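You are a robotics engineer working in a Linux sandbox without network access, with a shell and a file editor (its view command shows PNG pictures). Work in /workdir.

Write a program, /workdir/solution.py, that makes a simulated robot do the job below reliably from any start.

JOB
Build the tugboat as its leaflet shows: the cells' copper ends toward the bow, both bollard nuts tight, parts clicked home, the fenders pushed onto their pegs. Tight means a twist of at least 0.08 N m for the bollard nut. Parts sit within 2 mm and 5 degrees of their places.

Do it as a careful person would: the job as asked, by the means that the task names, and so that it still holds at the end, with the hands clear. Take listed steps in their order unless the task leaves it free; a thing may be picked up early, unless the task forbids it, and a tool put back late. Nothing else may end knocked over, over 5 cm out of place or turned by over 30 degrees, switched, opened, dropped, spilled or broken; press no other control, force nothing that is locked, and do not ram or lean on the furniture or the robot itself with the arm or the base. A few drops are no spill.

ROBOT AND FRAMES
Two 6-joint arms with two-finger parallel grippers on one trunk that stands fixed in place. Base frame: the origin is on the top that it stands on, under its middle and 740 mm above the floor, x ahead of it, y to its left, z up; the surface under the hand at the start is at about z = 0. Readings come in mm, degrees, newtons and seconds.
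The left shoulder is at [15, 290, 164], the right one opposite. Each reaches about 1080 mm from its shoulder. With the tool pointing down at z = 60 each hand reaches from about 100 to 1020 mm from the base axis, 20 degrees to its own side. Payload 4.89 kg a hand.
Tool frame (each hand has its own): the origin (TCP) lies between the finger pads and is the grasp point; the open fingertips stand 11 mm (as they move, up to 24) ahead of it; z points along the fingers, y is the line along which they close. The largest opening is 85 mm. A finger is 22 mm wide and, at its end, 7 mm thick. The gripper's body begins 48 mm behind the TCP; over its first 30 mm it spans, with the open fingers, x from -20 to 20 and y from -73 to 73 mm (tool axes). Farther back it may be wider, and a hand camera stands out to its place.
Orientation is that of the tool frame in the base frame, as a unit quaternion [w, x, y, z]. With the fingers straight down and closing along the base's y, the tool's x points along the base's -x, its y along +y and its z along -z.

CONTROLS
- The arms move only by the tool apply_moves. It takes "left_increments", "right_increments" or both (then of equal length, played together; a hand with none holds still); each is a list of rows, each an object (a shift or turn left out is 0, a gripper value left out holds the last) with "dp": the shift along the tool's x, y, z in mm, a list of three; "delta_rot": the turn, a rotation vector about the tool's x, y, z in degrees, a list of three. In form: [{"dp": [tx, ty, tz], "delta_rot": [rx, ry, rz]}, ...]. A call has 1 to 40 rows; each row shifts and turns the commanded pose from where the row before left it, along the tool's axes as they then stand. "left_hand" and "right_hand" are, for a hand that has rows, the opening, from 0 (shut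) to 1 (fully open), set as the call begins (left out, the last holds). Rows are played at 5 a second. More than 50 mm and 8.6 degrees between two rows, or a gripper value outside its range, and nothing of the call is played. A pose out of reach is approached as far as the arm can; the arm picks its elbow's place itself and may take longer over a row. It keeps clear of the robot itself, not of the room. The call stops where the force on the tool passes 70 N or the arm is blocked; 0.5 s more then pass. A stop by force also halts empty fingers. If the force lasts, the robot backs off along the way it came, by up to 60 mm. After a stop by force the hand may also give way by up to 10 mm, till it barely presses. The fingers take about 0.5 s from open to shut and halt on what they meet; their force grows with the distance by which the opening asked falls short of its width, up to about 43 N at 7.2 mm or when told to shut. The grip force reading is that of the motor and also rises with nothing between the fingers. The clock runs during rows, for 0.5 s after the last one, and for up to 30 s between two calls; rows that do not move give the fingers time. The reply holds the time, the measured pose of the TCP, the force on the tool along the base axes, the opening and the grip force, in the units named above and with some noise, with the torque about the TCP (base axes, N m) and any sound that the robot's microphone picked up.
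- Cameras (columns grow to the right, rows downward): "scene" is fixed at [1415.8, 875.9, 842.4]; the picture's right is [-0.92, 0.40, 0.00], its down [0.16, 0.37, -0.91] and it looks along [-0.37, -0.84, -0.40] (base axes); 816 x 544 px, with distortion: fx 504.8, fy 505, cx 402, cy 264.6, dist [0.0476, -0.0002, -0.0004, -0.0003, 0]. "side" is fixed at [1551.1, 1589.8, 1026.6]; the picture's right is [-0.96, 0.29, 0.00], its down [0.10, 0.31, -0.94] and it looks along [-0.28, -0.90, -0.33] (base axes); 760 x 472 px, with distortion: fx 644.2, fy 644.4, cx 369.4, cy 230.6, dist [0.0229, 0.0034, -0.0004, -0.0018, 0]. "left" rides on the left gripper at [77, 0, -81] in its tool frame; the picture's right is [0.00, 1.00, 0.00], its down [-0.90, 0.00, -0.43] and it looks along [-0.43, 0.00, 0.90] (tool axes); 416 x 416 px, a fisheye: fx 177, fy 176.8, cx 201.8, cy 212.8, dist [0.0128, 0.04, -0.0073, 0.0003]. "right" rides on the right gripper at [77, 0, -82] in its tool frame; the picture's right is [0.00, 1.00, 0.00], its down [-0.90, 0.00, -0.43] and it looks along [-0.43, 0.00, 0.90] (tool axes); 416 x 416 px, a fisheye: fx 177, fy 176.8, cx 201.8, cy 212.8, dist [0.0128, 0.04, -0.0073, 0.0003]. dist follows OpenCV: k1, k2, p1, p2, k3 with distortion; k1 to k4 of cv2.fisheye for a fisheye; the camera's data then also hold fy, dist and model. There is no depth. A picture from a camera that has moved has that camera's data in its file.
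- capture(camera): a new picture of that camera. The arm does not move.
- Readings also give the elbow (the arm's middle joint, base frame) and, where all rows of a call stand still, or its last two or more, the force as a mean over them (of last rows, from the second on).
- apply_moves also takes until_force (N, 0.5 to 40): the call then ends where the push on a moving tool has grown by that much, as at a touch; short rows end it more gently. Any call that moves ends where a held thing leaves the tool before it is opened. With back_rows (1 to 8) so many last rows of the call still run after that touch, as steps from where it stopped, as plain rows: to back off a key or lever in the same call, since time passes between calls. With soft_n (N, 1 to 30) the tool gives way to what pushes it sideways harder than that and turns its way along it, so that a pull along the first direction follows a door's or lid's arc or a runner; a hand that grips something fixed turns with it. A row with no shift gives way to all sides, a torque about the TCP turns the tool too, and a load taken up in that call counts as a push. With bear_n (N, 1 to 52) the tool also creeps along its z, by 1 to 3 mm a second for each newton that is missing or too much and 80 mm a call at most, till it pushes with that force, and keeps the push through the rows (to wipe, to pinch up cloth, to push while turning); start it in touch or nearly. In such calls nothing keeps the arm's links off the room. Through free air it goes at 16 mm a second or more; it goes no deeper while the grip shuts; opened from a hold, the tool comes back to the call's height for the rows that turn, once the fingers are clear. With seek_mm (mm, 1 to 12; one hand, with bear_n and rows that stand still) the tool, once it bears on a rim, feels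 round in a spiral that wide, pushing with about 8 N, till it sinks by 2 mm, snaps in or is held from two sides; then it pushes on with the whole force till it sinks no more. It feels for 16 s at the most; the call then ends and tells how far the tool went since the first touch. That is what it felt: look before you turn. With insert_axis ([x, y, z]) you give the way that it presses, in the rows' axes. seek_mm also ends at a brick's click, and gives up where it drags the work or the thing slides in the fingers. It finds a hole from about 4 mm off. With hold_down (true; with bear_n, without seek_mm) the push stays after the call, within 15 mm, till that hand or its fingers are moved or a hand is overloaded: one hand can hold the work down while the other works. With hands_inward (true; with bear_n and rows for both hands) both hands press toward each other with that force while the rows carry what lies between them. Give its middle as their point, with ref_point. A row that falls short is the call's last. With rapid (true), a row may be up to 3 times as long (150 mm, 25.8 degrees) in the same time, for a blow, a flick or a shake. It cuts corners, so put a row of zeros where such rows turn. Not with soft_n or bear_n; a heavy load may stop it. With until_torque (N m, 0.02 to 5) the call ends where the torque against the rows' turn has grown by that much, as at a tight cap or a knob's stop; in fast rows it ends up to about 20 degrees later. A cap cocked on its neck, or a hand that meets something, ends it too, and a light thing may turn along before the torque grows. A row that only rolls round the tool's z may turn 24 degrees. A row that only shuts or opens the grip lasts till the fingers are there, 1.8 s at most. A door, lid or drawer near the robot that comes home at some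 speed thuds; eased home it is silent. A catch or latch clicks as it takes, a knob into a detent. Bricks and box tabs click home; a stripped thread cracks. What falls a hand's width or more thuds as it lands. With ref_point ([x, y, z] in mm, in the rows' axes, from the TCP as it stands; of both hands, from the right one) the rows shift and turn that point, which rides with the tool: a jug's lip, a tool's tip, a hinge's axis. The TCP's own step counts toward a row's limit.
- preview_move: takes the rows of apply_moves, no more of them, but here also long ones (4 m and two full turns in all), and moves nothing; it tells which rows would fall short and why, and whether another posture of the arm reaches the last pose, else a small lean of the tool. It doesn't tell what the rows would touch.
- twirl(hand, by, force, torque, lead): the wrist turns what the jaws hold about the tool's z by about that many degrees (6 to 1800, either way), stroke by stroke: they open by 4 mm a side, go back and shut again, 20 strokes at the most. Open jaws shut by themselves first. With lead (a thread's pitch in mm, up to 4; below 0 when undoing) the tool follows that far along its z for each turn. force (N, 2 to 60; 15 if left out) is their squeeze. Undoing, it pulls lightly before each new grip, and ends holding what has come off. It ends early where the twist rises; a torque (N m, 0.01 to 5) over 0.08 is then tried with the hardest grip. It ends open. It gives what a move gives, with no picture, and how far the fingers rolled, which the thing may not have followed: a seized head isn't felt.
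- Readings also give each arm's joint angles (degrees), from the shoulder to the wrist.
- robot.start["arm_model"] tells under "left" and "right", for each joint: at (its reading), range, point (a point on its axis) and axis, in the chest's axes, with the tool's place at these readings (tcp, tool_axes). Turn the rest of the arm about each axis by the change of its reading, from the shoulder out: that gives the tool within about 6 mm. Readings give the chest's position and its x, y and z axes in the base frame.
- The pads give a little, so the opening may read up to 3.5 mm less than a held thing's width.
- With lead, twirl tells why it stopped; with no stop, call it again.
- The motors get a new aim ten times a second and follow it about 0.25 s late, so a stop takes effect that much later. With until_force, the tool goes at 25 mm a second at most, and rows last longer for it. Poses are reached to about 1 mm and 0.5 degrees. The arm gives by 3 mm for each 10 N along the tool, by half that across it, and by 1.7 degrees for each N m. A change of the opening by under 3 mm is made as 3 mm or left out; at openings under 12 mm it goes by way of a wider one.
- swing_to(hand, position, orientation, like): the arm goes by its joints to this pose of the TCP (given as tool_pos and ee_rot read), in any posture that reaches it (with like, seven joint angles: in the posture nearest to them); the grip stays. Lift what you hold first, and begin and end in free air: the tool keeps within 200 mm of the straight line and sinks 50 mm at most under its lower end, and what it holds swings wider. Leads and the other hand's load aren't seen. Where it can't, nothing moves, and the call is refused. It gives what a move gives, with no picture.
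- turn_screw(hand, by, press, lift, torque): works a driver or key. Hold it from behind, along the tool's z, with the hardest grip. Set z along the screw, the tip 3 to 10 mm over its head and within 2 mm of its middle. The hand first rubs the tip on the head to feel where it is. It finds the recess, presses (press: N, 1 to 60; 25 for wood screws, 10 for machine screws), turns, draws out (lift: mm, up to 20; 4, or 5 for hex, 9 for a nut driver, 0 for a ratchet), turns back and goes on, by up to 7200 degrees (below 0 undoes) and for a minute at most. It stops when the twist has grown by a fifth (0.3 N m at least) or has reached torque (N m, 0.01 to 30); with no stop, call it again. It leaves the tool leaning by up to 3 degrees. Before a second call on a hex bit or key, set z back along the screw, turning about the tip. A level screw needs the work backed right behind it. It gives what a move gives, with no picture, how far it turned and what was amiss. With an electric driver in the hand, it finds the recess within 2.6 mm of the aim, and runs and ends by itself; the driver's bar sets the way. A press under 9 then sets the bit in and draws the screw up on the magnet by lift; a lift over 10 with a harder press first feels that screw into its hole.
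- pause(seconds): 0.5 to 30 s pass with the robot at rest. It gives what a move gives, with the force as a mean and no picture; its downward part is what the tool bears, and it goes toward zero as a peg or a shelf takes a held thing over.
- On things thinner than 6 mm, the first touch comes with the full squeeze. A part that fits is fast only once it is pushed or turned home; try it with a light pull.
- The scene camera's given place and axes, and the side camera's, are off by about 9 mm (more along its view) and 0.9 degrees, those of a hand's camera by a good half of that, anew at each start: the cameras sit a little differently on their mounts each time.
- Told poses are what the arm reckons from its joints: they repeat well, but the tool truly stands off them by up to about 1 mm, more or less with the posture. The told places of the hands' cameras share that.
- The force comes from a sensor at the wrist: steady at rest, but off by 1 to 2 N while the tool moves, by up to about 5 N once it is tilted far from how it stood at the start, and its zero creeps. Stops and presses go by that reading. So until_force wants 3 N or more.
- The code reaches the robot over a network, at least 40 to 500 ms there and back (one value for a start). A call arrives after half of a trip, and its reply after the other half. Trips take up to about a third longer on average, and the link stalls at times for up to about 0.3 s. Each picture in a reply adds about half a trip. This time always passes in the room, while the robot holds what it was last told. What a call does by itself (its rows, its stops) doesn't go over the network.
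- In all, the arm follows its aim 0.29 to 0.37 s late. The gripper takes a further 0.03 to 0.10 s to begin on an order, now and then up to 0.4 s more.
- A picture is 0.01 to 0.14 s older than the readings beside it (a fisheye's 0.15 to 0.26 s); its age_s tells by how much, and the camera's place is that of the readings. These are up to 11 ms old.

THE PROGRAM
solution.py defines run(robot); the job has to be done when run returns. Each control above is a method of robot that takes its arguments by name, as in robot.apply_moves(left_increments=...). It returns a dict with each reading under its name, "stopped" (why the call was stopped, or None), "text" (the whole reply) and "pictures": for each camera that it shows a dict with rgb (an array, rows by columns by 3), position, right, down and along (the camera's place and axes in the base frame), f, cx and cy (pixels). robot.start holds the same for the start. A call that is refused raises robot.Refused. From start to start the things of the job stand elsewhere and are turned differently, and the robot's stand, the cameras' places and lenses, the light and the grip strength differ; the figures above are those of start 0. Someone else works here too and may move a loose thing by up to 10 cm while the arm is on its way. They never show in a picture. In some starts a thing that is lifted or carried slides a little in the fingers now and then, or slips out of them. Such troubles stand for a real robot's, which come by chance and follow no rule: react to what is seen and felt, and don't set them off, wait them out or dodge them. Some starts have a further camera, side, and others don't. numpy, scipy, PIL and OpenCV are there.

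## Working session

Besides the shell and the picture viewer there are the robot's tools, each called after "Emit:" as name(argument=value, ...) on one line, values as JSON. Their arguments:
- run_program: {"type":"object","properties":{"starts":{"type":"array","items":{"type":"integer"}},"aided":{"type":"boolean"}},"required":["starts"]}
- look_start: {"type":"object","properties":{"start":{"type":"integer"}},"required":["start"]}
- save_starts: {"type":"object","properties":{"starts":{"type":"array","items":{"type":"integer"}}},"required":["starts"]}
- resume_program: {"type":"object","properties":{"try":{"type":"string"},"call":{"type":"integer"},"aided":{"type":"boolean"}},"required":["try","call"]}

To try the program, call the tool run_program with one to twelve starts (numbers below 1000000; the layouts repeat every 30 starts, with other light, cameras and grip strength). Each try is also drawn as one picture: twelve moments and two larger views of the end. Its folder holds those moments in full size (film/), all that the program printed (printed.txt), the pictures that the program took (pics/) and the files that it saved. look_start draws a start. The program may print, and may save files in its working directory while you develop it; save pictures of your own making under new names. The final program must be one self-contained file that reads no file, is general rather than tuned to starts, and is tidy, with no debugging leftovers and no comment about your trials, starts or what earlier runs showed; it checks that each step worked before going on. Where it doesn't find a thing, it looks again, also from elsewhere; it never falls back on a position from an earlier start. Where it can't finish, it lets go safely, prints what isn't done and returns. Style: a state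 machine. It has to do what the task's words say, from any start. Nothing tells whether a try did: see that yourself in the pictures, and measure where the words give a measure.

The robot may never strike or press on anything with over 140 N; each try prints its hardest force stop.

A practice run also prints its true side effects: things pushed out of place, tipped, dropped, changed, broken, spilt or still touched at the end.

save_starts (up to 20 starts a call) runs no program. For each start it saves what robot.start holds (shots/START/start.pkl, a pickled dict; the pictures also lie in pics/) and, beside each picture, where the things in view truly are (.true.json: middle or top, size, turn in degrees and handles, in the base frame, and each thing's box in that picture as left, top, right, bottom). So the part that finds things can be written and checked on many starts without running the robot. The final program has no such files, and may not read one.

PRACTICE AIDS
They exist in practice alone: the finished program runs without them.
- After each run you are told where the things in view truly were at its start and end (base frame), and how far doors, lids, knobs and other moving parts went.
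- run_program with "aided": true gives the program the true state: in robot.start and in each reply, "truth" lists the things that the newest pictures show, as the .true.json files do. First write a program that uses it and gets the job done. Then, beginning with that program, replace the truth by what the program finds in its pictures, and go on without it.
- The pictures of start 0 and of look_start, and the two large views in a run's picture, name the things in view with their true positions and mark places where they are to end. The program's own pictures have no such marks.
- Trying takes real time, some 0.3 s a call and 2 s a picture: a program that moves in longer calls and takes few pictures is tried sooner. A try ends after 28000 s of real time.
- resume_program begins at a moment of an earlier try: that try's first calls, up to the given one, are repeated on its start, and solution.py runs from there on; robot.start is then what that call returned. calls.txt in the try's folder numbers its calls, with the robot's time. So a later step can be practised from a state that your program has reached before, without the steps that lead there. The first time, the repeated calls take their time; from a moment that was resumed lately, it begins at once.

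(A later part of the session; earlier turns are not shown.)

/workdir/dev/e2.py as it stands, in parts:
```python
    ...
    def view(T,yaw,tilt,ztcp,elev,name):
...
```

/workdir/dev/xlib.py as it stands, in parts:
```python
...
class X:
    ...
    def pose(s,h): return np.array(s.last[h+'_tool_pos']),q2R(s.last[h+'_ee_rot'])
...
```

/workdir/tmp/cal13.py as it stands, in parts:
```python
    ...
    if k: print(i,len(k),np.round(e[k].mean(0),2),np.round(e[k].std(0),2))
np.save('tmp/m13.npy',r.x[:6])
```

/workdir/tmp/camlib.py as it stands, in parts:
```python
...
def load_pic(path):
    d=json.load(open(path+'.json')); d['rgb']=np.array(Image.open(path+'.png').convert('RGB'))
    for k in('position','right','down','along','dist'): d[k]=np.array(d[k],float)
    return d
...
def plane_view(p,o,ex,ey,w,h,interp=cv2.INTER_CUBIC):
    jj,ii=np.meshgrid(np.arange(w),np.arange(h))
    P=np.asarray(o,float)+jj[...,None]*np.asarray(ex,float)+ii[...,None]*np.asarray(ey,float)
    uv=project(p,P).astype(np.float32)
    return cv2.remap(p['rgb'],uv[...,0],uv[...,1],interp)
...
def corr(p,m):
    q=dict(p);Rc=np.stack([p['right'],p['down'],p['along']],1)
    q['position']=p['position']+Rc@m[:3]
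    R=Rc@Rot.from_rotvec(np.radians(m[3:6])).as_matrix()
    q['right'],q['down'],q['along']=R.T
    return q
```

Emit:
run_program(starts=[1,6,7,9,15,17], aided=true)

```text
start 1: the program ran to its end; ended at 82 s after 64 calls; force stops 0; side effects: none; picture: runs/005_start1/film.png
truly, at the start (base frame, mm): ballast slug middle [597.0, -255.0, 20.0], turned -109.0 degrees; ballast slug middle [646.0, -346.0, 20.0], turned -98.0 degrees; tugboat deck middle [610.0, -110.0, 26.0], turned 90.0 degrees; tire fender middle [459.0, -366.0, 27.0], turned 90.0 degrees; tire fender middle [459.0, -306.0, 27.0], turned 90.0 degrees; tire fender middle [411.0, -366.0, 27.0], turned 90.0 degrees; tire fender middle [411.0, -306.0, 27.0], turned 90.0 degrees; boat motor middle [456.0, -427.0, 17.0], turned -179.0 degrees; green cell middle [657.0, -289.0, 16.0], turned 36.0 degrees; green cell middle [705.0, -419.0, 7.0], turned -79.0 degrees; bollard nut middle [510.0, 120.0, 18.0], turned -150.0 degrees; bollard nut middle [558.0, 207.0, 18.0], turned 150.0 degrees; tugboat cabin middle [353.0, 169.0, 27.0], turned 156.0 degrees; tow winch middle [706.0, -204.0, 13.0], turned -2.0 degrees; wheelhouse middle [508.0, 62.0, 26.0], turned 90.0 degrees; smokestack middle [585.0, 53.0, 31.0], turned 90.0 degrees
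truly, at the end (base frame, mm): ballast slug middle [597.0, -255.0, 20.0], turned -109.0 degrees; ballast slug middle [646.0, -346.0, 20.0], turned -98.0 degrees; tugboat deck middle [610.0, -110.0, 26.0], turned 90.0 degrees; tire fender middle [459.0, -366.0, 27.0], turned 90.0 degrees; tire fender middle [459.0, -306.0, 27.0], turned 90.0 degrees; tire fender middle [411.0, -366.0, 27.0], turned 90.0 degrees; tire fender middle [411.0, -306.0, 27.0], turned 90.0 degrees; boat motor middle [456.0, -427.0, 17.0], turned -179.0 degrees; green cell middle [657.0, -289.0, 16.0], turned 36.0 degrees; green cell middle [705.0, -419.0, 7.0], turned -79.0 degrees; bollard nut middle [510.0, 120.0, 18.0], turned -150.0 degrees; bollard nut middle [558.0, 207.0, 18.0], turned 150.0 degrees; tugboat cabin middle [353.0, 169.0, 27.0], turned 156.0 degrees; tow winch middle [706.0, -204.0, 13.0], turned -2.0 degrees; wheelhouse middle [508.0, 62.0, 26.0], turned 90.0 degrees; smokestack middle [585.0, 53.0, 31.0], turned 90.0 degrees

start 6: the program ran to its end; ended at 75 s after 64 calls; force stops 0; side effects: none; picture: runs/005_start6/film.png
truly, at the start (base frame, mm): ballast slug middle [515.0, -255.0, 20.0], turned -6.0 degrees; ballast slug middle [597.0, -264.0, 20.0], turned -133.0 degrees; tugboat deck middle [610.0, -110.0, 26.0], turned 90.0 degrees; tire fender middle [459.0, -366.0, 27.0], turned 90.0 degrees; tire fender middle [459.0, -306.0, 27.0], turned 90.0 degrees; tire fender middle [411.0, -366.0, 27.0], turned 90.0 degrees; tire fender middle [411.0, -306.0, 27.0], turned 90.0 degrees; boat motor middle [693.0, -282.0, 10.0], turned -167.0 degrees; green cell middle [599.0, -319.0, 16.0], turned -138.0 degrees; green cell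 middle [592.0, -439.0, 7.0], turned -1.0 degrees; bollard nut middle [495.0, 257.0, 9.0], turned 61.0 degrees; bollard nut middle [574.0, 202.0, 18.0], turned 8.0 degrees; tugboat cabin middle [350.0, 171.0, 27.0], turned 15.0 degrees; tow winch middle [684.0, 64.0, 14.0], turned -47.0 degrees; wheelhouse middle [452.0, 206.0, 26.0], turned -96.0 degrees; smokestack middle [505.0, 49.0, 22.0], turned -9.0 degrees
truly, at the end (base frame, mm): ballast slug middle [515.0, -255.0, 20.0], turned -6.0 degrees; ballast slug middle [597.0, -264.0, 20.0], turned -133.0 degrees; tugboat deck middle [610.0, -110.0, 26.0], turned 90.0 degrees; tire fender middle [459.0, -366.0, 27.0], turned 90.0 degrees; tire fender middle [459.0, -306.0, 27.0], turned 90.0 degrees; tire fender middle [411.0, -366.0, 27.0], turned 90.0 degrees; tire fender middle [411.0, -306.0, 27.0], turned 90.0 degrees; boat motor middle [693.0, -282.0, 10.0], turned -167.0 degrees; green cell middle [599.0, -319.0, 16.0], turned -138.0 degrees; green cell middle [592.0, -439.0, 7.0], turned -1.0 degrees; bollard nut middle [495.0, 257.0, 9.0], turned 61.0 degrees; bollard nut middle [574.0, 202.0, 18.0], turned 8.0 degrees; tugboat cabin middle [350.0, 171.0, 27.0], turned 15.0 degrees; tow winch middle [684.0, 64.0, 14.0], turned -47.0 degrees; wheelhouse middle [452.0, 206.0, 26.0], turned -96.0 degrees; smokestack middle [505.0, 49.0, 22.0], turned -9.0 degrees

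start 7: the program ran to its end; ended at 69 s after 64 calls; force stops 0; side effects: none; picture: runs/005_start7/film.png
truly, at the start (base frame, mm): ballast slug middle [624.0, -275.0, 20.0], turned -52.0 degrees; ballast slug middle [697.0, -236.0, 10.0], turned 84.0 degrees; tugboat deck middle [610.0, 40.0, 26.0], turned 90.0 degrees; tire fender middle [459.0, -216.0, 27.0], turned 90.0 degrees; tire fender middle [459.0, -156.0, 27.0], turned 90.0 degrees; tire fender middle [411.0, -216.0, 27.0], turned 90.0 degrees; tire fender middle [411.0, -156.0, 27.0], turned 90.0 degrees; boat motor middle [363.0, -288.0, 13.0], turned 31.0 degrees; green cell middle [519.0, -138.0, 16.0], turned -84.0 degrees; green cell middle [528.0, -268.0, 16.0], turned 26.0 degrees; bollard nut middle [655.0, 262.0, 18.0], turned 90.0 degrees; bollard nut middle [695.0, 348.0, 9.0], turned 97.0 degrees; tugboat cabin middle [420.0, 269.0, 29.0], turned 147.0 degrees; tow winch middle [641.0, 208.0, 19.0], turned -157.0 degrees; wheelhouse middle [508.0, 212.0, 26.0], turned 90.0 degrees; smokestack middle [564.0, 202.0, 22.0], turned -171.0 degrees
truly, at the end (base frame, mm): ballast slug middle [624.0, -275.0, 20.0], turned -52.0 degrees; ballast slug middle [697.0, -236.0, 10.0], turned 84.0 degrees; tugboat deck middle [610.0, 40.0, 26.0], turned 90.0 degrees; tire fender middle [459.0, -216.0, 27.0], turned 90.0 degrees; tire fender middle [459.0, -156.0, 27.0], turned 90.0 degrees; tire fender middle [411.0, -216.0, 27.0], turned 90.0 degrees; tire fender middle [411.0, -156.0, 27.0], turned 90.0 degrees; boat motor middle [363.0, -288.0, 13.0], turned 31.0 degrees; green cell middle [519.0, -138.0, 16.0], turned -84.0 degrees; green cell middle [528.0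, -268.0, 16.0], turned 26.0 degrees; bollard nut middle [655.0, 262.0, 18.0], turned 90.0 degrees; bollard nut middle [695.0, 348.0, 9.0], turned 97.0 degrees; tugboat cabin middle [420.0, 269.0, 29.0], turned 147.0 degrees; tow winch middle [641.0, 208.0, 19.0], turned -157.0 degrees; wheelhouse middle [508.0, 212.0, 26.0], turned 90.0 degrees; smokestack middle [564.0, 202.0, 22.0], turned -171.0 degrees

start 9: the program ran to its end; ended at 81 s after 64 calls; force stops 0; side effects: none; picture: runs/005_start9/film.png
truly, at the start (base frame, mm): ballast slug middle [455.0, -457.0, 10.0], turned -178.0 degrees; ballast slug middle [702.0, -127.0, 10.0], turned -89.0 degrees; tugboat deck middle [610.0, -110.0, 26.0], turned 90.0 degrees; tire fender middle [459.0, -366.0, 27.0], turned 90.0 degrees; tire fender middle [459.0, -306.0, 27.0], turned 90.0 degrees; tire fender middle [411.0, -366.0, 27.0], turned 90.0 degrees; tire fender middle [411.0, -306.0, 27.0], turned 90.0 degrees; boat motor middle [581.0, -290.0, 17.0], turned -102.0 degrees; green cell middle [561.0, -421.0, 16.0], turned -53.0 degrees; green cell middle [519.0, -271.0, 16.0], turned 169.0 degrees; bollard nut middle [635.0, 59.0, 18.0], turned -20.0 degrees; bollard nut middle [719.0, 81.0, 9.0], turned 142.0 degrees; tugboat cabin middle [440.0, 81.0, 29.0], turned -31.0 degrees; tow winch middle [510.0, 206.0, 19.0], turned -138.0 degrees; wheelhouse middle [548.0, 53.0, 26.0], turned 157.0 degrees; smokestack middle [662.0, 255.0, 13.0], turned 103.0 degrees
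truly, at the end (base frame, mm): ballast slug middle [455.0, -457.0, 10.0], turned -178.0 degrees; ballast slug middle [702.0, -127.0, 10.0], turned -89.0 degrees; tugboat deck middle [610.0, -110.0, 26.0], turned 90.0 degrees; tire fender middle [459.0, -366.0, 27.0], turned 90.0 degrees; tire fender middle [459.0, -306.0, 27.0], turned 90.0 degrees; tire fender middle [411.0, -366.0, 27.0], turned 90.0 degrees; tire fender middle [411.0, -306.0, 27.0], turned 90.0 degrees; boat motor middle [581.0, -290.0, 17.0], turned -102.0 degrees; green cell middle [561.0, -421.0, 16.0], turned -53.0 degrees; green cell middle [519.0, -271.0, 16.0], turned 169.0 degrees; bollard nut middle [635.0, 59.0, 18.0], turned -20.0 degrees; bollard nut middle [719.0, 81.0, 9.0], turned 142.0 degrees; tugboat cabin middle [440.0, 81.0, 29.0], turned -31.0 degrees; tow winch middle [510.0, 206.0, 19.0], turned -138.0 degrees; wheelhouse middle [548.0, 53.0, 26.0], turned 157.0 degrees; smokestack middle [662.0, 255.0, 13.0], turned 103.0 degrees

start 15: the program ran to its end; ended at 67 s after 64 calls; force stops 0; side effects: tug leaflet is still touched; picture: runs/005_start15/film.png
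truly, at the start (base frame, mm): ballast slug middle [600.0, -322.0, 20.0], turned 90.0 degrees; ballast slug middle [588.0, -369.0, 20.0], turned -49.0 degrees; tugboat deck middle [560.0, -60.0, 26.0], turned 90.0 degrees; tire fender middle [409.0, -316.0, 27.0], turned 90.0 degrees; tire fender middle [409.0, -256.0, 27.0], turned 90.0 degrees; tire fender middle [361.0, -316.0, 27.0], turned 90.0 degrees; tire fender middle [361.0, -256.0, 27.0], turned 90.0 degrees; boat motor middle [502.0, -376.0, 17.0], turned -142.0 degrees; green cell middle [557.0, -289.0, 16.0], turned -96.0 degrees; green cell middle [458.0, -322.0, 16.0], turned -99.0 degrees; bollard nut middle [490.0, 249.0, 18.0], turned 17.0 degrees; bollard nut middle [607.0, 100.0, 18.0], turned -161.0 degrees; tugboat cabin middle [375.0, 118.0, 29.0], turned 98.0 degrees; tow winch middle [607.0, 286.0, 13.0], turned 72.0 degrees; wheelhouse middle [480.0, 112.0, 26.0], turned -126.0 degrees; smokestack middle [598.0, -212.0, 22.0], turned 162.0 degrees
truly, at the end (base frame, mm): ballast slug middle [600.0, -322.0, 20.0], turned 90.0 degrees; ballast slug middle [588.0, -369.0, 20.0], turned -49.0 degrees; tugboat deck middle [560.0, -60.0, 26.0], turned 90.0 degrees; tire fender middle [409.0, -316.0, 27.0], turned 90.0 degrees; tire fender middle [409.0, -256.0, 27.0], turned 90.0 degrees; tire fender middle [361.0, -316.0, 27.0], turned 90.0 degrees; tire fender middle [361.0, -256.0, 27.0], turned 90.0 degrees; boat motor middle [502.0, -376.0, 17.0], turned -142.0 degrees; green cell middle [555.0, -289.0, 16.0], turned -96.0 degrees; green cell middle [456.0, -322.0, 16.0], turned -99.0 degrees; bollard nut middle [490.0, 249.0, 18.0], turned 17.0 degrees; bollard nut middle [607.0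, 100.0, 18.0], turned -161.0 degrees; tugboat cabin middle [375.0, 118.0, 29.0], turned 98.0 degrees; tow winch middle [607.0, 286.0, 13.0], turned 72.0 degrees; wheelhouse middle [480.0, 112.0, 26.0], turned -126.0 degrees; smokestack middle [597.0, -214.0, 22.0], turned -128.0 degrees

start 17: the program ran to its end; ended at 78 s after 64 calls; force stops 0; side effects: none; picture: runs/005_start17/film.png
truly, at the start (base frame, mm): ballast slug middle [639.0, -196.0, 20.0], turned -58.0 degrees; ballast slug middle [501.0, -278.0, 20.0], turned -166.0 degrees; tugboat deck middle [610.0, -10.0, 26.0], turned 90.0 degrees; tire fender middle [459.0, -266.0, 27.0], turned 90.0 degrees; tire fender middle [459.0, -206.0, 27.0], turned 90.0 degrees; tire fender middle [411.0, -266.0, 27.0], turned 90.0 degrees; tire fender middle [411.0, -206.0, 27.0], turned 90.0 degrees; boat motor middle [593.0, -177.0, 17.0], turned 102.0 degrees; green cell middle [535.0, -194.0, 16.0], turned 128.0 degrees; green cell middle [525.0, -383.0, 7.0], turned -165.0 degrees; bollard nut middle [696.0, 220.0, 9.0], turned -77.0 degrees; bollard nut middle [564.0, 306.0, 18.0], turned 2.0 degrees; tugboat cabin middle [424.0, 233.0, 29.0], turned 102.0 degrees; tow winch middle [642.0, 203.0, 19.0], turned 1.0 degrees; wheelhouse middle [509.0, 318.0, 24.0], turned -165.0 degrees; smokestack middle [564.0, 205.0, 22.0], turned 172.0 degrees
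truly, at the end (base frame, mm): ballast slug middle [639.0, -196.0, 20.0], turned -58.0 degrees; ballast slug middle [501.0, -278.0, 20.0], turned -166.0 degrees; tugboat deck middle [610.0, -10.0, 26.0], turned 90.0 degrees; tire fender middle [459.0, -266.0, 27.0], turned 90.0 degrees; tire fender middle [459.0, -206.0, 27.0], turned 90.0 degrees; tire fender middle [411.0, -266.0, 27.0], turned 90.0 degrees; tire fender middle [411.0, -206.0, 27.0], turned 90.0 degrees; boat motor middle [593.0, -177.0, 17.0], turned 102.0 degrees; green cell middle [535.0, -194.0, 16.0], turned 128.0 degrees; green cell middle [525.0, -383.0, 7.0], turned -165.0 degrees; bollard nut middle [696.0, 220.0, 9.0], turned -77.0 degrees; bollard nut middle [564.0, 306.0, 18.0], turned 2.0 degrees; tugboat cabin middle [424.0, 233.0, 29.0], turned 102.0 degrees; tow winch middle [642.0, 203.0, 19.0], turned 1.0 degrees; wheelhouse middle [509.0, 318.0, 24.0], turned -165.0 degrees; smokestack middle [564.0, 205.0, 22.0], turned 172.0 degrees
```

```bash
cd /workdir; ls -lt --time-style=full-iso runs | head
```

```text
total 32
drwxr-xr-x 4 agent agent 4096 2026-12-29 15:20:55.254656488 +0000 005_start15
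drwxr-xr-x 4 agent agent 4096 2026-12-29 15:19:41.198652948 +0000 005_start17
drwxr-xr-x 4 agent agent 4096 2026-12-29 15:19:38.534652820 +0000 005_start1
drwxr-xr-x 4 agent agent 4096 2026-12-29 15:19:37.714652781 +0000 005_start9
drwxr-xr-x 4 agent agent 4096 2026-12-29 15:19:28.146652324 +0000 005_start6
drwxr-xr-x 4 agent agent 4096 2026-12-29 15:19:24.914652169 +0000 005_start7
drwxr-xr-x 4 agent agent 4096 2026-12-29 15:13:45.542635945 +0000 004_start13
drwxr-xr-x 4 agent agent 4096 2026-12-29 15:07:54.994619187 +0000 003_start0
```

View /workdir/runs/005_start15/film.png

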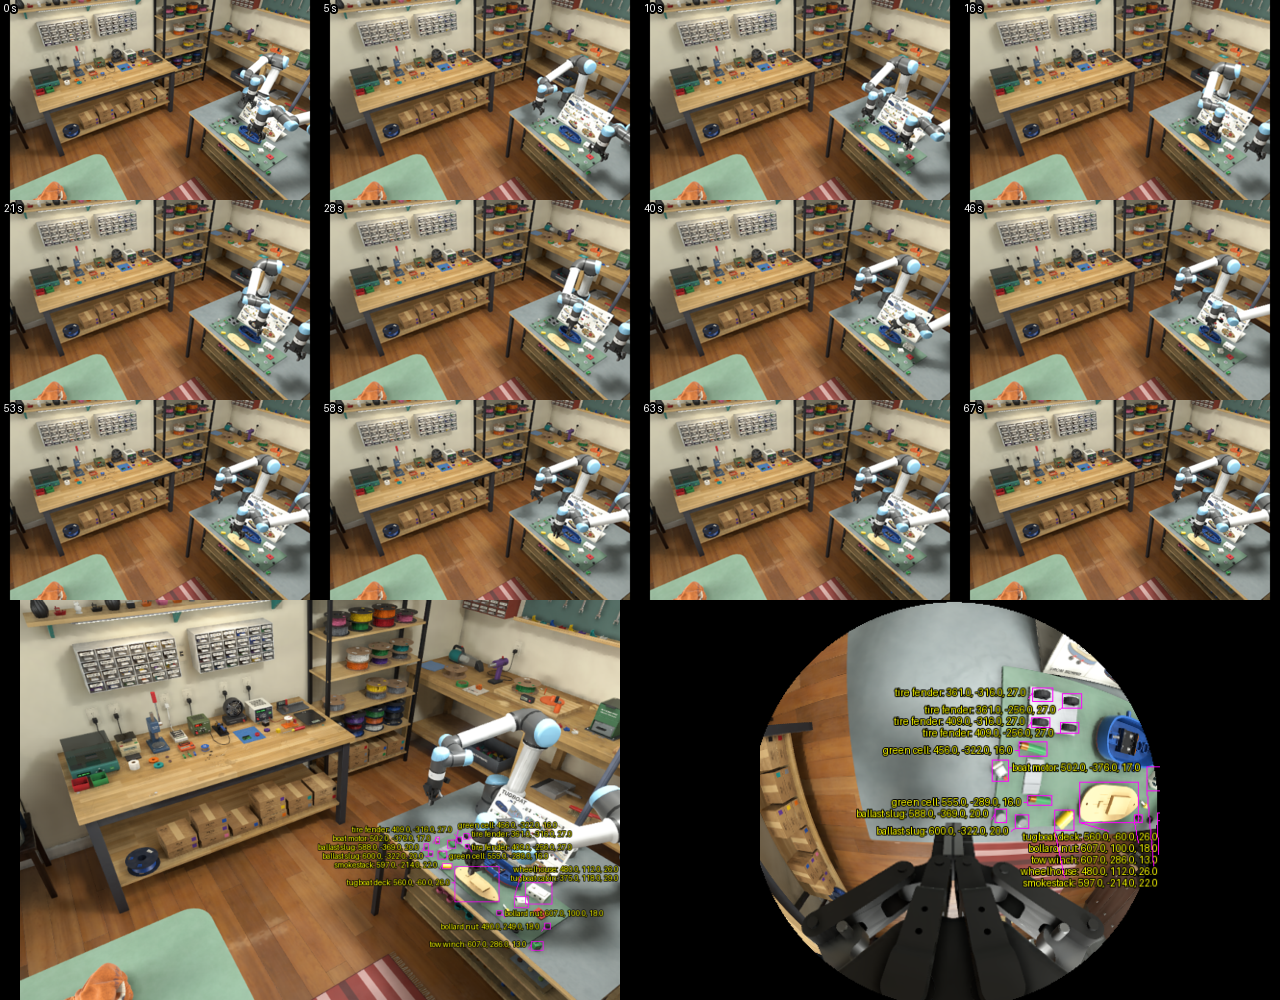

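```bash
cd /workdir; cut -c1-400 runs/005_start15/printed.txt; cat runs/005_start{1,6,7,9,17}/printed.txt | cut -c1-300
```

```text
(no output)
```

```bash
cd /workdir
cat > tmp/d13.py <<'E'
import sys; sys.path.insert(0,'tmp')
from camlib import *
import pickle,glob
m=np.load('tmp/m13.npy')
def L(n): return [corr(pickle.load(open(f,'rb')),m) for f in sorted(glob.glob(f'runs/004_start13/{n}_*.pkl'))]
def edgepic(p):
    g=np.log(p['rgb'].astype(np.float32)+20)
    e=np.sqrt((cv2.Sobel(g,5,1,0)**2+cv2.Sobel(g,5,0,1)**2).sum(2))
    yy,xx=np.mgrid[:416,:416]
    ok=(np.hypot(xx-p['cx'],yy-p['cy'])<200)&((yy<240)|((abs(xx-205)<55)&(yy<330)))
    q=dict(p);q['rgb']=np.dstack([np.minimum(e,2.5)*ok,ok,ok]).astype(np.float32);return q
def avg(E,o,ex,ey,w,h):
    s=sum(plane_view(q,o,ex,ey,w,h,cv2.INTER_LINEAR) for q in E)
    return s[...,0]/(s[...,1]+0.5)
def show(a,hi=2.0): return np.repeat(np.clip(a/hi*255,0,255).astype(np.uint8)[...,None],3,2)
def grid(im,u0,v0,res,step=10,su=1,sv=1):
    im=im.copy();h,w=im.shape[:2]
    for k in range(-100,100):
        x=int(round((k*step-u0)/res*su));y=int(round((k*step-v0)/res*sv))
        if 0<=x<w: cv2.line(im,(x,0),(x,6),(255,255,0));cv2.putText(im,str(k*step),(x-8,17),0,0.33,(255,255,0))
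        if 0<=y<h: cv2.line(im,(0,y),(6,y),(255,255,0));cv2.putText(im,str(k*step),(8,y+3),0,0.33,(255,255,0))
    return im
E
cat > tmp/a.py <<'E'
import sys; sys.path.insert(0,'tmp')
from d13 import *
E=[edgepic(p) for p in L('hull')]
r=0.25
a=grid(show(avg(E,[458,-140,70],[0,r,0],[0,0,-r],1040,280)),-130,70,r,sv=-1)
b=grid(show(avg(E,[388,-10+27,70],[r,0,0],[0,0,-r],1040,280)),-70,70,r,sv=-1)
c=[grid(show(avg(E,[388,-140,z],[0,r,0],[r,0,0],1040,560)),-130,-70,r) for z in (25,45)]
Image.fromarray(np.vstack([a,b]+c)).save('tmp/a.png')
E
python3 tmp/a.py
```

```text
(no output)
```

View /workdir/tmp/a.png

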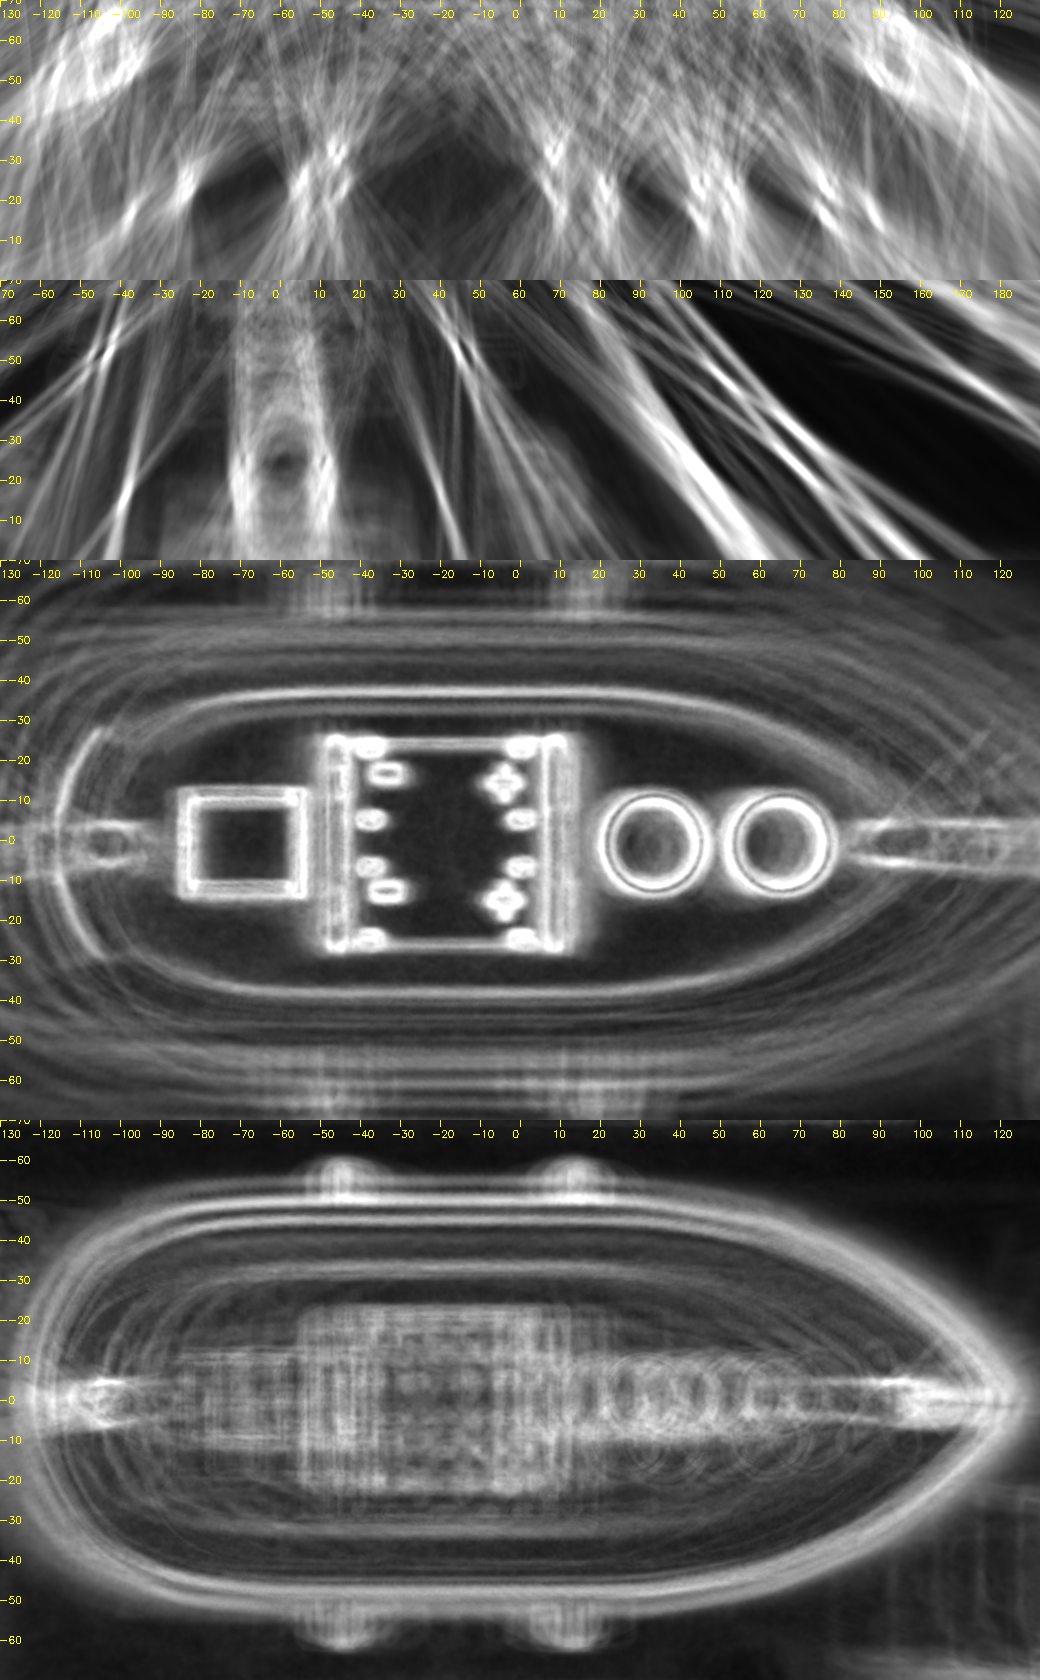

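```bash
cd /workdir; mkdir -p src; cat > src/00_head.py <<'E'
"""Build the kit tugboat as its leaflet shows.

The parts are found by fitting their shapes to pictures from the hand cameras. A state machine then
takes each part through look, pick, turn over where needed, seat and check, in the leaflet's order.
Lengths are in mm, angles in degrees, forces in N; poses are 4 x 4 matrices.
"""

import itertools
from dataclasses import dataclass, field

import cv2
import numpy as np
from scipy.spatial import ConvexHull
from scipy.spatial.transform import Rotation

E
cat > src/10_geom.py <<'E'
# ---------------------------------------------------------------------------------------------
# Poses and solids
# ---------------------------------------------------------------------------------------------

EX, EY, EZ = np.eye(3)


def unit(v):
    return v / np.maximum(np.linalg.norm(v, axis=-1, keepdims=True), 1e-12)


def shift(x=0.0, y=0.0, z=0.0):
    pose = np.eye(4)
    pose[:3, 3] = x, y, z
    return pose


def turn(axis, degrees):
    pose = np.eye(4)
    pose[:3, :3] = Rotation.from_rotvec(np.asarray(axis, float) * degrees, degrees=True).as_matrix()
    return pose


def inverse(pose):
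    out = np.eye(4)
    out[:3, :3] = pose[:3, :3].T
    out[:3, 3] = -pose[:3, :3].T @ pose[:3, 3]
    return out


def carry(pose, points):
    return np.asarray(points, float) @ pose[:3, :3].T + pose[:3, 3]


def spin(pose):
    """The rotation vector of a pose, in degrees."""
    return Rotation.from_matrix(pose[:3, :3]).as_rotvec(degrees=True)


def angle(a, b):
    """The angle between two directions."""
    return float(np.degrees(np.arccos(np.clip(unit(a) @ unit(b), -1, 1))))


def nudge(pose, step, about):
    """Shift a pose by step[:3] and turn it by step[3:] about a point, all in the outer frame."""
    return shift(*(about + step[:3])) @ turn(step[3:], 1) @ shift(*-about) @ pose


def heading(v):
    return float(np.degrees(np.arctan2(v[1], v[0])))


def wrap(degrees, period=360.0):
    return (degrees + period / 2) % period - period / 2


class Solid:
    """A convex piece of one paint. Its lines are the edges that a picture may show."""

    def __init__(self, paint, corners, lines=(), rod=None):
        self.paint, self.lines, self.rod = paint, lines, rod
        self.corners = np.array(corners, float)
        self.hull = ConvexHull(self.corners)
        _, first = np.unique(np.round(self.hull.equations, 3) + 0.0, axis=0, return_index=True)
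        self.planes = self.hull.equations[first]

    def skin(self, spacing):
        """Points spread over the surface, with their outward normals."""
        points, normals = [], []
        for plane in self.planes:
            face = self.corners[np.abs(self.corners @ plane[:3] + plane[3]) < 0.05]
            middle = face.mean(0)
            reach = np.linalg.norm(face[1:] - face[0], axis=1)
            u = unit(face[1 + reach.argmin()] - face[0])
            axes = np.array([u, np.cross(plane[:3], u)])
            flat = (face - middle) @ axes.T
            ticks = []
            for lo, hi in zip(flat.min(0), flat.max(0)):
                count = max(1, round((hi - lo) / spacing))
                ticks.append(lo + (np.arange(count) + 0.5) * (hi - lo) / count)
            grid = middle + np.array(list(itertools.product(*ticks))) @ axes
            grid = grid[(grid @ self.planes[:, :3].T + self.planes[:, 3]).max(1) < 0.05]
            points.append(grid)
            normals.append(np.tile(plane[:3], (len(grid), 1)))
        return np.concatenate(points), np.concatenate(normals)


def prism(paint, outline, lo, hi, axis=2, smooth=False, rod=None):
    """An outline swept along an axis. A smooth one shows no edges along its sides."""
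    ends = [np.insert(np.array(outline, float), axis, level, axis=1) for level in (lo, hi)]
    lines = [np.vstack([end, end[:1]]) for end in ends]
    if not smooth:
        lines += [np.array(pair) for pair in zip(*ends)]
    return Solid(paint, np.vstack(ends), lines, rod)


def circle(middle, radius, sides, phase=0.0):
    steps = np.radians(phase + np.arange(sides) * 360 / sides)
    return np.array(middle, float) + radius * np.column_stack([np.cos(steps), np.sin(steps)])


def box(paint, x, y, z):
    return prism(paint, [(x[0], y[0]), (x[1], y[0]), (x[1], y[1]), (x[0], y[1])], *z)


def rod(paint, radius, span, middle=(0, 0), axis=2):
    ends = [np.insert(np.array(middle, float), axis, level) for level in span]
    outline = circle(middle, radius * 1.012, 16)
    return prism(paint, outline, *span, axis, smooth=True, rod=(*ends, radius))


def both(half):
    return -half, half


def along(line, spacing):
    """Evenly spread points of a polyline and its direction at each."""
    steps = np.diff(line, axis=0)
    marks = np.r_[0, np.cumsum(np.linalg.norm(steps, axis=1))]
    count = max(1, round(marks[-1] / spacing + 0.013))
    at = (np.arange(count) + 0.507) * marks[-1] / count
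    leg = np.searchsorted(marks, at) - 1
    share = (at - marks[leg]) / (marks[leg + 1] - marks[leg])
    return line[leg] + steps[leg] * share[:, None], unit(steps[leg])


class Shape:
    """A rigid thing made of solids."""

    def __init__(self, solids, spacing=2.5):
        self.solids, self.spacing = solids, spacing
        self.planes = np.concatenate([s.planes for s in solids])
        self.starts = np.cumsum([0] + [len(s.planes) for s in solids[:-1]])
        self.paints = np.array([s.paint for s in solids])
        self.corners = np.concatenate([s.corners for s in solids])
        self.middle = (self.corners.min(0) + self.corners.max(0)) / 2
        self.radius = np.linalg.norm(self.corners - self.middle, axis=1).max()
        edges = [along(line, spacing) for s in solids for line in s.lines]
        self.edge_points = np.concatenate([e[0] for e in edges] or [np.zeros((0, 3))])
        self.edge_ways = np.concatenate([e[1] for e in edges] or [np.zeros((0, 3))])
        self.rods = [(*along(np.array(s.rod[:2]), spacing), s.rod[2]) for s in solids if s.rod]
        self._skin = None

    def distance(self, points):
        """A lower bound on each point's distance from the shape; negative inside."""
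        heights = points @ self.planes[:, :3].T + self.planes[:, 3]
        return np.maximum.reduceat(heights, self.starts, axis=1).min(1)

    def cast(self, eye, rays):
        """How far each ray from the eye goes before it meets the shape, and the paint there."""
        heights = (self.planes[:, :3] @ eye + self.planes[:, 3]).astype(np.float32)
        slopes = rays.astype(np.float32) @ self.planes[:, :3].T.astype(np.float32)
        slopes[slopes == 0] = 1e-9
        meets = -heights / slopes
        enter = np.maximum.reduceat(np.where(slopes < 0, meets, -np.inf), self.starts, axis=1)
        leave = np.minimum.reduceat(np.where(slopes > 0, meets, np.inf), self.starts, axis=1)
        enter[(enter > leave) | (leave < 0)] = np.inf
        first = enter.argmin(1)
        depth = enter[np.arange(len(rays)), first]
        return depth, np.where(np.isfinite(depth), self.paints[first], NOTHING)

    def edges(self, eye):
        """Points and directions of all edges, with the limbs of the rods as seen from the eye."""
        points, ways = [self.edge_points], [self.edge_ways]
        for spine, way, radius in self.rods:
            out = eye - spine[0]
            out = out - way[0] * (out @ way[0])
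            lean = radius / max(np.linalg.norm(out), 1e-6)
            if lean < 0.9:
                side = np.cross(way[0], unit(out)) * np.sqrt(1 - lean ** 2)
                points += [spine + radius * (unit(out) * lean + sign * side) for sign in (1, -1)]
                ways += [way, way]
        return np.concatenate(points), np.concatenate(ways)

    @property
    def skin(self):
        """Points of the outer surface, their normals and their paints."""
        if self._skin is None:
            parts = [(*s.skin(self.spacing), s.paint) for s in self.solids]
            points = np.concatenate([p[0] for p in parts])
            normals = np.concatenate([p[1] for p in parts])
            paints = np.concatenate([np.full(len(p[0]), p[2]) for p in parts])
            outer = self.distance(points + 0.1 * normals) > 0
            self._skin = points[outer], normals[outer], paints[outer]
        return self._skin


(NOTHING, MAT, BENCH, WHITE, BLACK, YELLOW, RED, GREEN, COPPER, TAN, STEEL, BLUE, CREAM, GLASS,
 HOLE, PLATE) = range(16)

E
cat > src/30_view.py <<'E'
# ---------------------------------------------------------------------------------------------
# Pictures, and fitting shapes to them
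# ---------------------------------------------------------------------------------------------

def sample(image, uv):
    """Bilinear values of an image at any array of pixel places."""
    flat = np.asarray(uv, np.float32).reshape(-1, 2)
    count = len(flat)
    rows = np.resize(flat, (count // 1024 + 1, 1024, 2)) if count else np.zeros((1, 1, 2), np.float32)
    values = cv2.remap(image, rows, None, cv2.INTER_LINEAR, borderMode=cv2.BORDER_REPLICATE)
    return values.reshape(-1, *image.shape[2:])[:count].reshape(*np.shape(uv)[:-1], *image.shape[2:])


class View:
    """A picture from a hand camera, with the place it was taken from."""

    FIELD = 65.0

    def __init__(self, picture, mount, tool=None, opening=None):
        self.rgb = np.asarray(picture["rgb"], np.float32)
        self.focal = np.array([picture["f"], picture["fy"]])
        self.centre = np.array([picture["cx"], picture["cy"]])
        self.bend = np.array(picture["dist"], float)
        self.told = shift(*picture["position"])
        axes = np.column_stack([picture[key] for key in ("right", "down", "along")])
        self.told[:3, :3] = Rotation.from_matrix(axes).as_matrix()
        self.mount, self.tool, self.opening = mount, tool, opening
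        smooth = cv2.GaussianBlur(self.rgb, (0, 0), 0.6)
        self.slopes = [cv2.Sobel(smooth, cv2.CV_32F, *d, scale=0.125) for d in ((1, 0), (0, 1))]
        self.level = cv2.GaussianBlur(self.rgb.mean(2), (0, 0), 2.0) + 25

    @property
    def pose(self):
        return self.told @ self.mount

    @property
    def eye(self):
        return self.pose[:3, 3]

    def _bent(self, theta):
        k, t2 = self.bend, theta * theta
        return theta * (1 + t2 * (k[0] + t2 * (k[1] + t2 * (k[2] + t2 * k[3]))))

    def pixels(self, points):
        local = carry(inverse(self.pose), points)
        out = np.maximum(np.hypot(local[..., 0], local[..., 1]), 1e-9)
        scale = self._bent(np.minimum(np.arctan2(out, local[..., 2]), 1.6)) / out
        return local[..., :2] * scale[..., None] * self.focal + self.centre

    def rays(self, uv):
        flat = (np.asarray(uv, float) - self.centre) / self.focal
        out = np.maximum(np.linalg.norm(flat, axis=-1, keepdims=True), 1e-9)
        table = np.linspace(0, 1.6, 400)
        theta = np.interp(out, self._bent(table), table)
        return np.concatenate([flat / out * np.sin(theta), np.cos(theta)], -1) @ self.pose[:3, :3].T

    def ground(self, uv, level):
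        rays = self.rays(uv)
        return self.eye + rays * ((level - self.eye[2]) / np.minimum(rays[..., 2:], -1e-3))

    def shows(self, points):
        """Which points lie in the lens's field and are not behind the gripper."""
        rays = unit(points - self.eye)
        inside = rays @ self.pose[:3, 2] > np.cos(np.radians(self.FIELD))
        if self.tool is not None and len(points):
            depth, _ = gripper(self.opening, 1.0).cast(carry(inverse(self.tool), self.eye),
                                                       rays @ self.tool[:3, :3])
            inside &= depth > np.linalg.norm(points - self.eye, axis=1)
        return inside

    def steepness(self, uv, across):
        """The colour gradient across edges at these pixels, for the light there."""
        du, dv = (sample(slope, uv) for slope in self.slopes)
        a, b = across[..., :1], across[..., 1:]
        over = np.linalg.norm(du * a + dv * b, axis=-1)
        beside = np.linalg.norm(dv * a - du * b, axis=-1)
        return np.maximum(over - 0.6 * beside, 0), sample(self.level, uv)


@dataclass
class Trace:
    """The edge points of a shape that one view shows, in the shape's frame."""
    points: np.ndarray
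    ways: np.ndarray
    sides: np.ndarray
    index: np.ndarray


def hidden(points, eye, others):
    """Which points are behind one of the other (shape, pose) pairs."""
    behind = np.zeros(len(points), bool)
    gaps = np.linalg.norm(points - eye, axis=1)
    rays = (points - eye) / gaps[:, None]
    for shape, pose in others:
        middle = carry(pose, shape.middle) - eye
        near = (np.linalg.norm(np.cross(rays, middle), axis=1) < shape.radius) & ~behind
        if near.any():
            depth, _ = shape.cast(carry(inverse(pose), eye), rays[near] @ pose[:3, :3])
            behind[near] = depth < gaps[near] - 1.5
    return behind


def trace(shape, pose, view, others=()):
    eye = carry(inverse(pose), view.eye)
    points, ways = shape.edges(eye)
    gaps = np.linalg.norm(points - eye, axis=1)
    rays = (points - eye) / gaps[:, None]
    beside = np.cross(ways, rays)
    slant = np.linalg.norm(beside, axis=1)
    beside = unit(beside) * 0.45
    depth_a, paint_a = shape.cast(eye, unit(points + beside - eye))
    depth_b, paint_b = shape.cast(eye, unit(points - beside - eye))
    seen = (np.maximum(depth_a, depth_b) > gaps - 0.7) & (slant > 0.25)
    index = np.flatnonzero(seen)
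    world = carry(pose, points[index])
    index = index[view.shows(world) & ~hidden(world, view.eye, others)]
    return Trace(points[index], ways[index], np.column_stack([paint_a, paint_b])[index], index)


def outline(view, pose, seen):
    """World points, pixels and picture normals of a trace."""
    world = carry(pose, seen.points)
    uv = view.pixels(world)
    way = unit(view.pixels(world + 0.5 * seen.ways @ pose[:3, :3].T) - uv)
    return world, uv, np.column_stack([way[:, 1], -way[:, 0]])


def find_edges(view, uv, across, reach):
    """How far along its normal the picture's edge lies from each pixel, and how sure that is."""
    steps = np.arange(-reach - 0.5, reach + 0.6, 0.5)
    places = uv[:, None] + across[:, None] * steps[:, None]
    steep, level = view.steepness(places, across[:, None])
    peak = (steep[:, 1:-1] >= steep[:, :-2]) & (steep[:, 1:-1] > steep[:, 2:])
    strength = steep[:, 1:-1] / level[:, 1:-1]
    merit = peak * np.sqrt(strength) * np.exp(-0.5 * (steps[1:-1] / (0.7 * reach)) ** 2)
    best, rows = merit.argmax(1), np.arange(len(uv))
    before, at, after = (steep[rows, best + k] for k in range(3))
    fine = 0.5 * (before - after) / np.minimum(before - 2 * at + after, -1e-6)
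    sure = peak[rows, best] * strength[rows, best] ** 2 / (strength[rows, best] ** 2 + 0.07 ** 2)
    return steps[best + 1] + 0.5 * np.clip(fine, -1, 1), sure


def edge_equations(view, pose, seen, reach):
    """For each edge point: its place, its pixel error, that error's gradient in space, a weight."""
    world, uv, across = outline(view, pose, seen)
    error, sure = find_edges(view, uv, across, reach)
    gradient = np.column_stack([((view.pixels(world + 0.2 * axis) - uv) * across).sum(1) / 0.2
                                for axis in np.eye(3)])
    contrast = np.where(seen.sides[:, 0] != seen.sides[:, 1], 1.0, 0.35)
    return world, error, gradient, sure * contrast / (1 + (error / (0.3 * reach)) ** 2)


def motion_rows(world, gradient, about):
    return np.hstack([gradient, np.radians(np.cross(world - about, gradient))])

E
cat > tmp/dim.py <<'E'
import sys,pickle,glob,os
exec(''.join(open(f).read() for f in ['src/00_head.py','src/10_geom.py','src/30_view.py']))
from PIL import Image
def tip(w): return 11+np.sqrt(57.5**2-(w/2-5.7)**2)-44
_G={}
def gripper(w,m=0):
    w=round(w)
    if (w,m) not in _G:
        t=tip(w);h=w/2;S=[box(BLACK,both(21+m),both(40+m),(-80,-48+m)),rod(BLACK,38+m,(-140,-74))]
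        for s in(1,-1):
            S.append(Solid(BLACK,[(x,s*y,z) for x in both(11+m) for y,z in((h-m,t+m),(h+8+m,t+m),(h+14+m,t-36),(h-m,t-38))]))
            S.append(Solid(BLACK,[(x,s*y,z) for x in both(20+m) for y,z in((h+1-m,t-38),(h+33+m,t-44),(68,-90),(7,-80))]))
        _G[w,m]=Shape(S)
    return _G[w,m]
def mount_of(m): return shift(*m[:3])@turn(m[3:],1)
def load(pat,mount):
    V=[]
    for f in sorted(glob.glob(pat)):
        p=pickle.load(open(f,'rb'));T=shift(*p['tool'][0]);T[:3,:3]=p['tool'][1]
        v=View(p,mount,T,p['width']);v.name=f;v.truth=p['truth'];V.append(v)
    return V
def crop(v,Tg,span,n,items=(),g=1.0):
    Tg=np.array(Tg,float);a=unit(Tg-v.eye);r=np.cross(a,EZ)
    if np.linalg.norm(r)<0.15: r=v.pose[:3,0]-a*(a@v.pose[:3,0])
    r=unit(r);d=np.cross(a,r);s=span/n
    jj,ii=np.meshgrid(np.arange(n)-n/2,np.arange(n)-n/2)
    uv=v.pixels(Tg+jj[...,None]*r*s+ii[...,None]*d*s).astype(np.float32)
    im=np.clip(cv2.remap(v.rgb,uv,None,cv2.INTER_CUBIC),0,255);im=(255*(im/255)**g).astype(np.uint8).copy()
    for sh,T in items:
        tr=trace(sh,T,v);W=carry(T,tr.points)-v.eye
        W=W*((np.linalg.norm(Tg-v.eye))/(W@a))[:,None]+v.eye-Tg
        for (x,y),sd in zip(np.column_stack([W@r,W@d])/s+n/2,tr.sides):
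            cv2.circle(im,(int(x*8),int(y*8)),8,(255,0,255) if sd[0]!=sd[1] else (0,255,255),-1,cv2.LINE_AA,3)
    return im
def sheet(ims,cols,path):
    ims=list(ims)
    while len(ims)%cols: ims.append(np.zeros_like(ims[0]))
    Image.fromarray(np.vstack([np.hstack(ims[i:i+cols]) for i in range(0,len(ims),cols)])).save(path)
def dimfit(build,par,insts,reaches=(4,3,3,2,2,1.5,1.5),fixed=(),mounts=(),pri=3.0,verbose=True):
    """insts: list of [pose, views, dofmask]"""
    names=[k for k in par if k not in fixed];par=dict(par);p0=dict(par)
    for reach in reaches:
        sh=build(**par);alt=[build(**{**par,k:par[k]+0.003}) for k in names]
        n=len(names)+6*len(insts)+6*len(mounts);A=np.zeros((n,n));b=np.zeros(n);es=[]
        for i,(T,V,dof) in enumerate(insts):
            for v in V:
                tr=trace(sh,T,v)
                if len(tr.points)<8: continue
                W,e,G,w=edge_equations(v,T,tr,reach);J=np.zeros((len(e),n));eye=carry(inverse(T),v.eye)
                n0=len(sh.edges(eye)[0])
                for k,s2 in enumerate(alt):
                    q=s2.edges(eye)[0]
                    if len(q)==n0: J[:,k]=((carry(T,q[tr.index])-W)*G).sum(1)/0.003
                o=len(names)+6*i;J[:,o:o+6]=motion_rows(W,G,T[:3,3])
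                for k,m in enumerate(mounts):
                    if v.mount is m:
                        M=-motion_rows(W,G,v.eye);R=v.pose[:3,:3];o=len(names)+6*len(insts)+6*k
                        J[:,o:o+3]=M[:,:3]@R;J[:,o+3:o+6]=M[:,3:]@R
                A+=(J*w[:,None]).T@J;b+=J.T@(w*e);es.append((np.abs(e)*w).sum()/w.sum())
        d=np.full(n,1e-2);d[:len(names)]=1/pri**2;b[:len(names)]+=np.array([p0[k]-par[k] for k in names])/pri**2
        for i,(T,V,dof) in enumerate(insts): d[len(names)+6*i:len(names)+6*i+6]=np.where(dof,1e-1,1e9)
        x=np.linalg.solve(A+np.diag(d),b)
        for k,nm in enumerate(names): par[nm]+=x[k]
        for i,it in enumerate(insts): it[0]=nudge(it[0],x[len(names)+6*i:len(names)+6*i+6],it[0][:3,3].copy())
        for k,m in enumerate(mounts):
            o=len(names)+6*len(insts)+6*k;m[:]=m@mount_of(x[o:o+6])
    sd=np.sqrt(np.diag(np.linalg.inv(A+np.diag(d))))
    if verbose:
        print('err',round(np.mean(es),2),' '.join(f'{k}={par[k]:.1f}'+(f'(±{sd[i]:.1f})' if sd[i]>0.25 else '') for i,k in enumerate(names)))
        for T,V,dof in insts: print('   pose',np.round(T[:3,3],2),np.round(spin(T),2))
        for m in mounts: print('   mount',np.round(m[:3,3],2),np.round(spin(m),2))
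    return par,build(**par)
FLAT=np.array([1,1,0,0,0,1],bool);FREE=np.ones(6,bool);XYZ=np.array([1,1,1,0,0,1],bool)
M13=mount_of(np.load('tmp/m13.npy'))
def L13(n): return load(f'runs/004_start13/{n}_*.pkl',M13)
E
cat > tmp/a.py <<'E'
exec(open('tmp/dim.py').read())
XS=[-120,-119,-116,-111,-104,-95,-84,-70,-50,-20,10,30,50,65,80,95,107,116,120]
HW=[5,13,22,30,37,42.5,46,47.7,48,48,48,47.5,45,41,34.5,26,17,8,2]
def deck(z0,z1,z2,bx0,bx1,by,wx0,wx1,wy,wz,h0,h1,hr,xs,xb,**k):
    hw=[k[f'w{i}'] for i in range(len(XS))];X=[xs]+XS[1:-1]+[xb]
    ol=[(x,w) for x,w in zip(X,hw)]+[(x,-w) for x,w in zip(X,hw)][::-1]
    return Shape([prism(TAN,ol,z0,z1,smooth=True),box(TAN,(bx0,bx1),both(by),(z1,z2)),box(TAN,(wx0,wx1),both(wy),(z1,wz)),rod(HOLE,hr,(z1-1,z1+0.05),(h0,0)),rod(HOLE,hr,(z1-1,z1+0.05),(h1,0))],4)
par=dict(z0=0,z1=5,z2=14,bx0=-27,bx1=50,by=24,wx0=-65,wx1=-55,wy=7,wz=10,h0=-102,h1=98,hr=3.5,xs=-120,xb=120,**{f'w{i}':w for i,w in enumerate(HW)})
V=L13('deck')+L13('hull')[::3]
I=[[shift(610,-10,19)@turn(EZ,90),V,np.array([1,0,0,0,0,1],bool)]]
par,sh=dimfit(deck,par,I,reaches=(6,5,4,3,3,2,2,1.5,1.5),fixed=('z0',))
sheet([crop(v,[610,y,25],170,480,[(sh,I[0][0])],1.3) for v,y in zip(V[:8],[-60]*4+[40]*4)],3,'tmp/a.png')
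E
time python3 tmp/a.py
```

```text
err 0.23 z1=5.0 z2=14.0 bx0=-26.5 bx1=49.4 by=24.0 wx0=-64.7(±0.3) wx1=-52.5(±0.3) wy=8.1 wz=9.1(±0.4) h0=-102.5 h1=99.2(±0.4) hr=2.8 xs=-119.6 xb=116.0(±0.3) w0=4.3(±2.2) w1=9.8(±0.7) w2=19.7(±0.4) w3=28.9(±0.4) w4=36.4(±0.3) w5=41.5 w6=45.4 w7=47.2 w8=47.8 w9=47.7 w10=47.8 w11=47.5 w12=44.5 w13=40.5 w14=33.8 w15=24.3 w16=13.9 w17=3.5(±0.4) w18=2.2(±2.9)
   pose [610.8 -10.   19. ] [-0.    0.   90.03]
real	0m3.794s
user	0m3.540s
sys	0m0.348s
```

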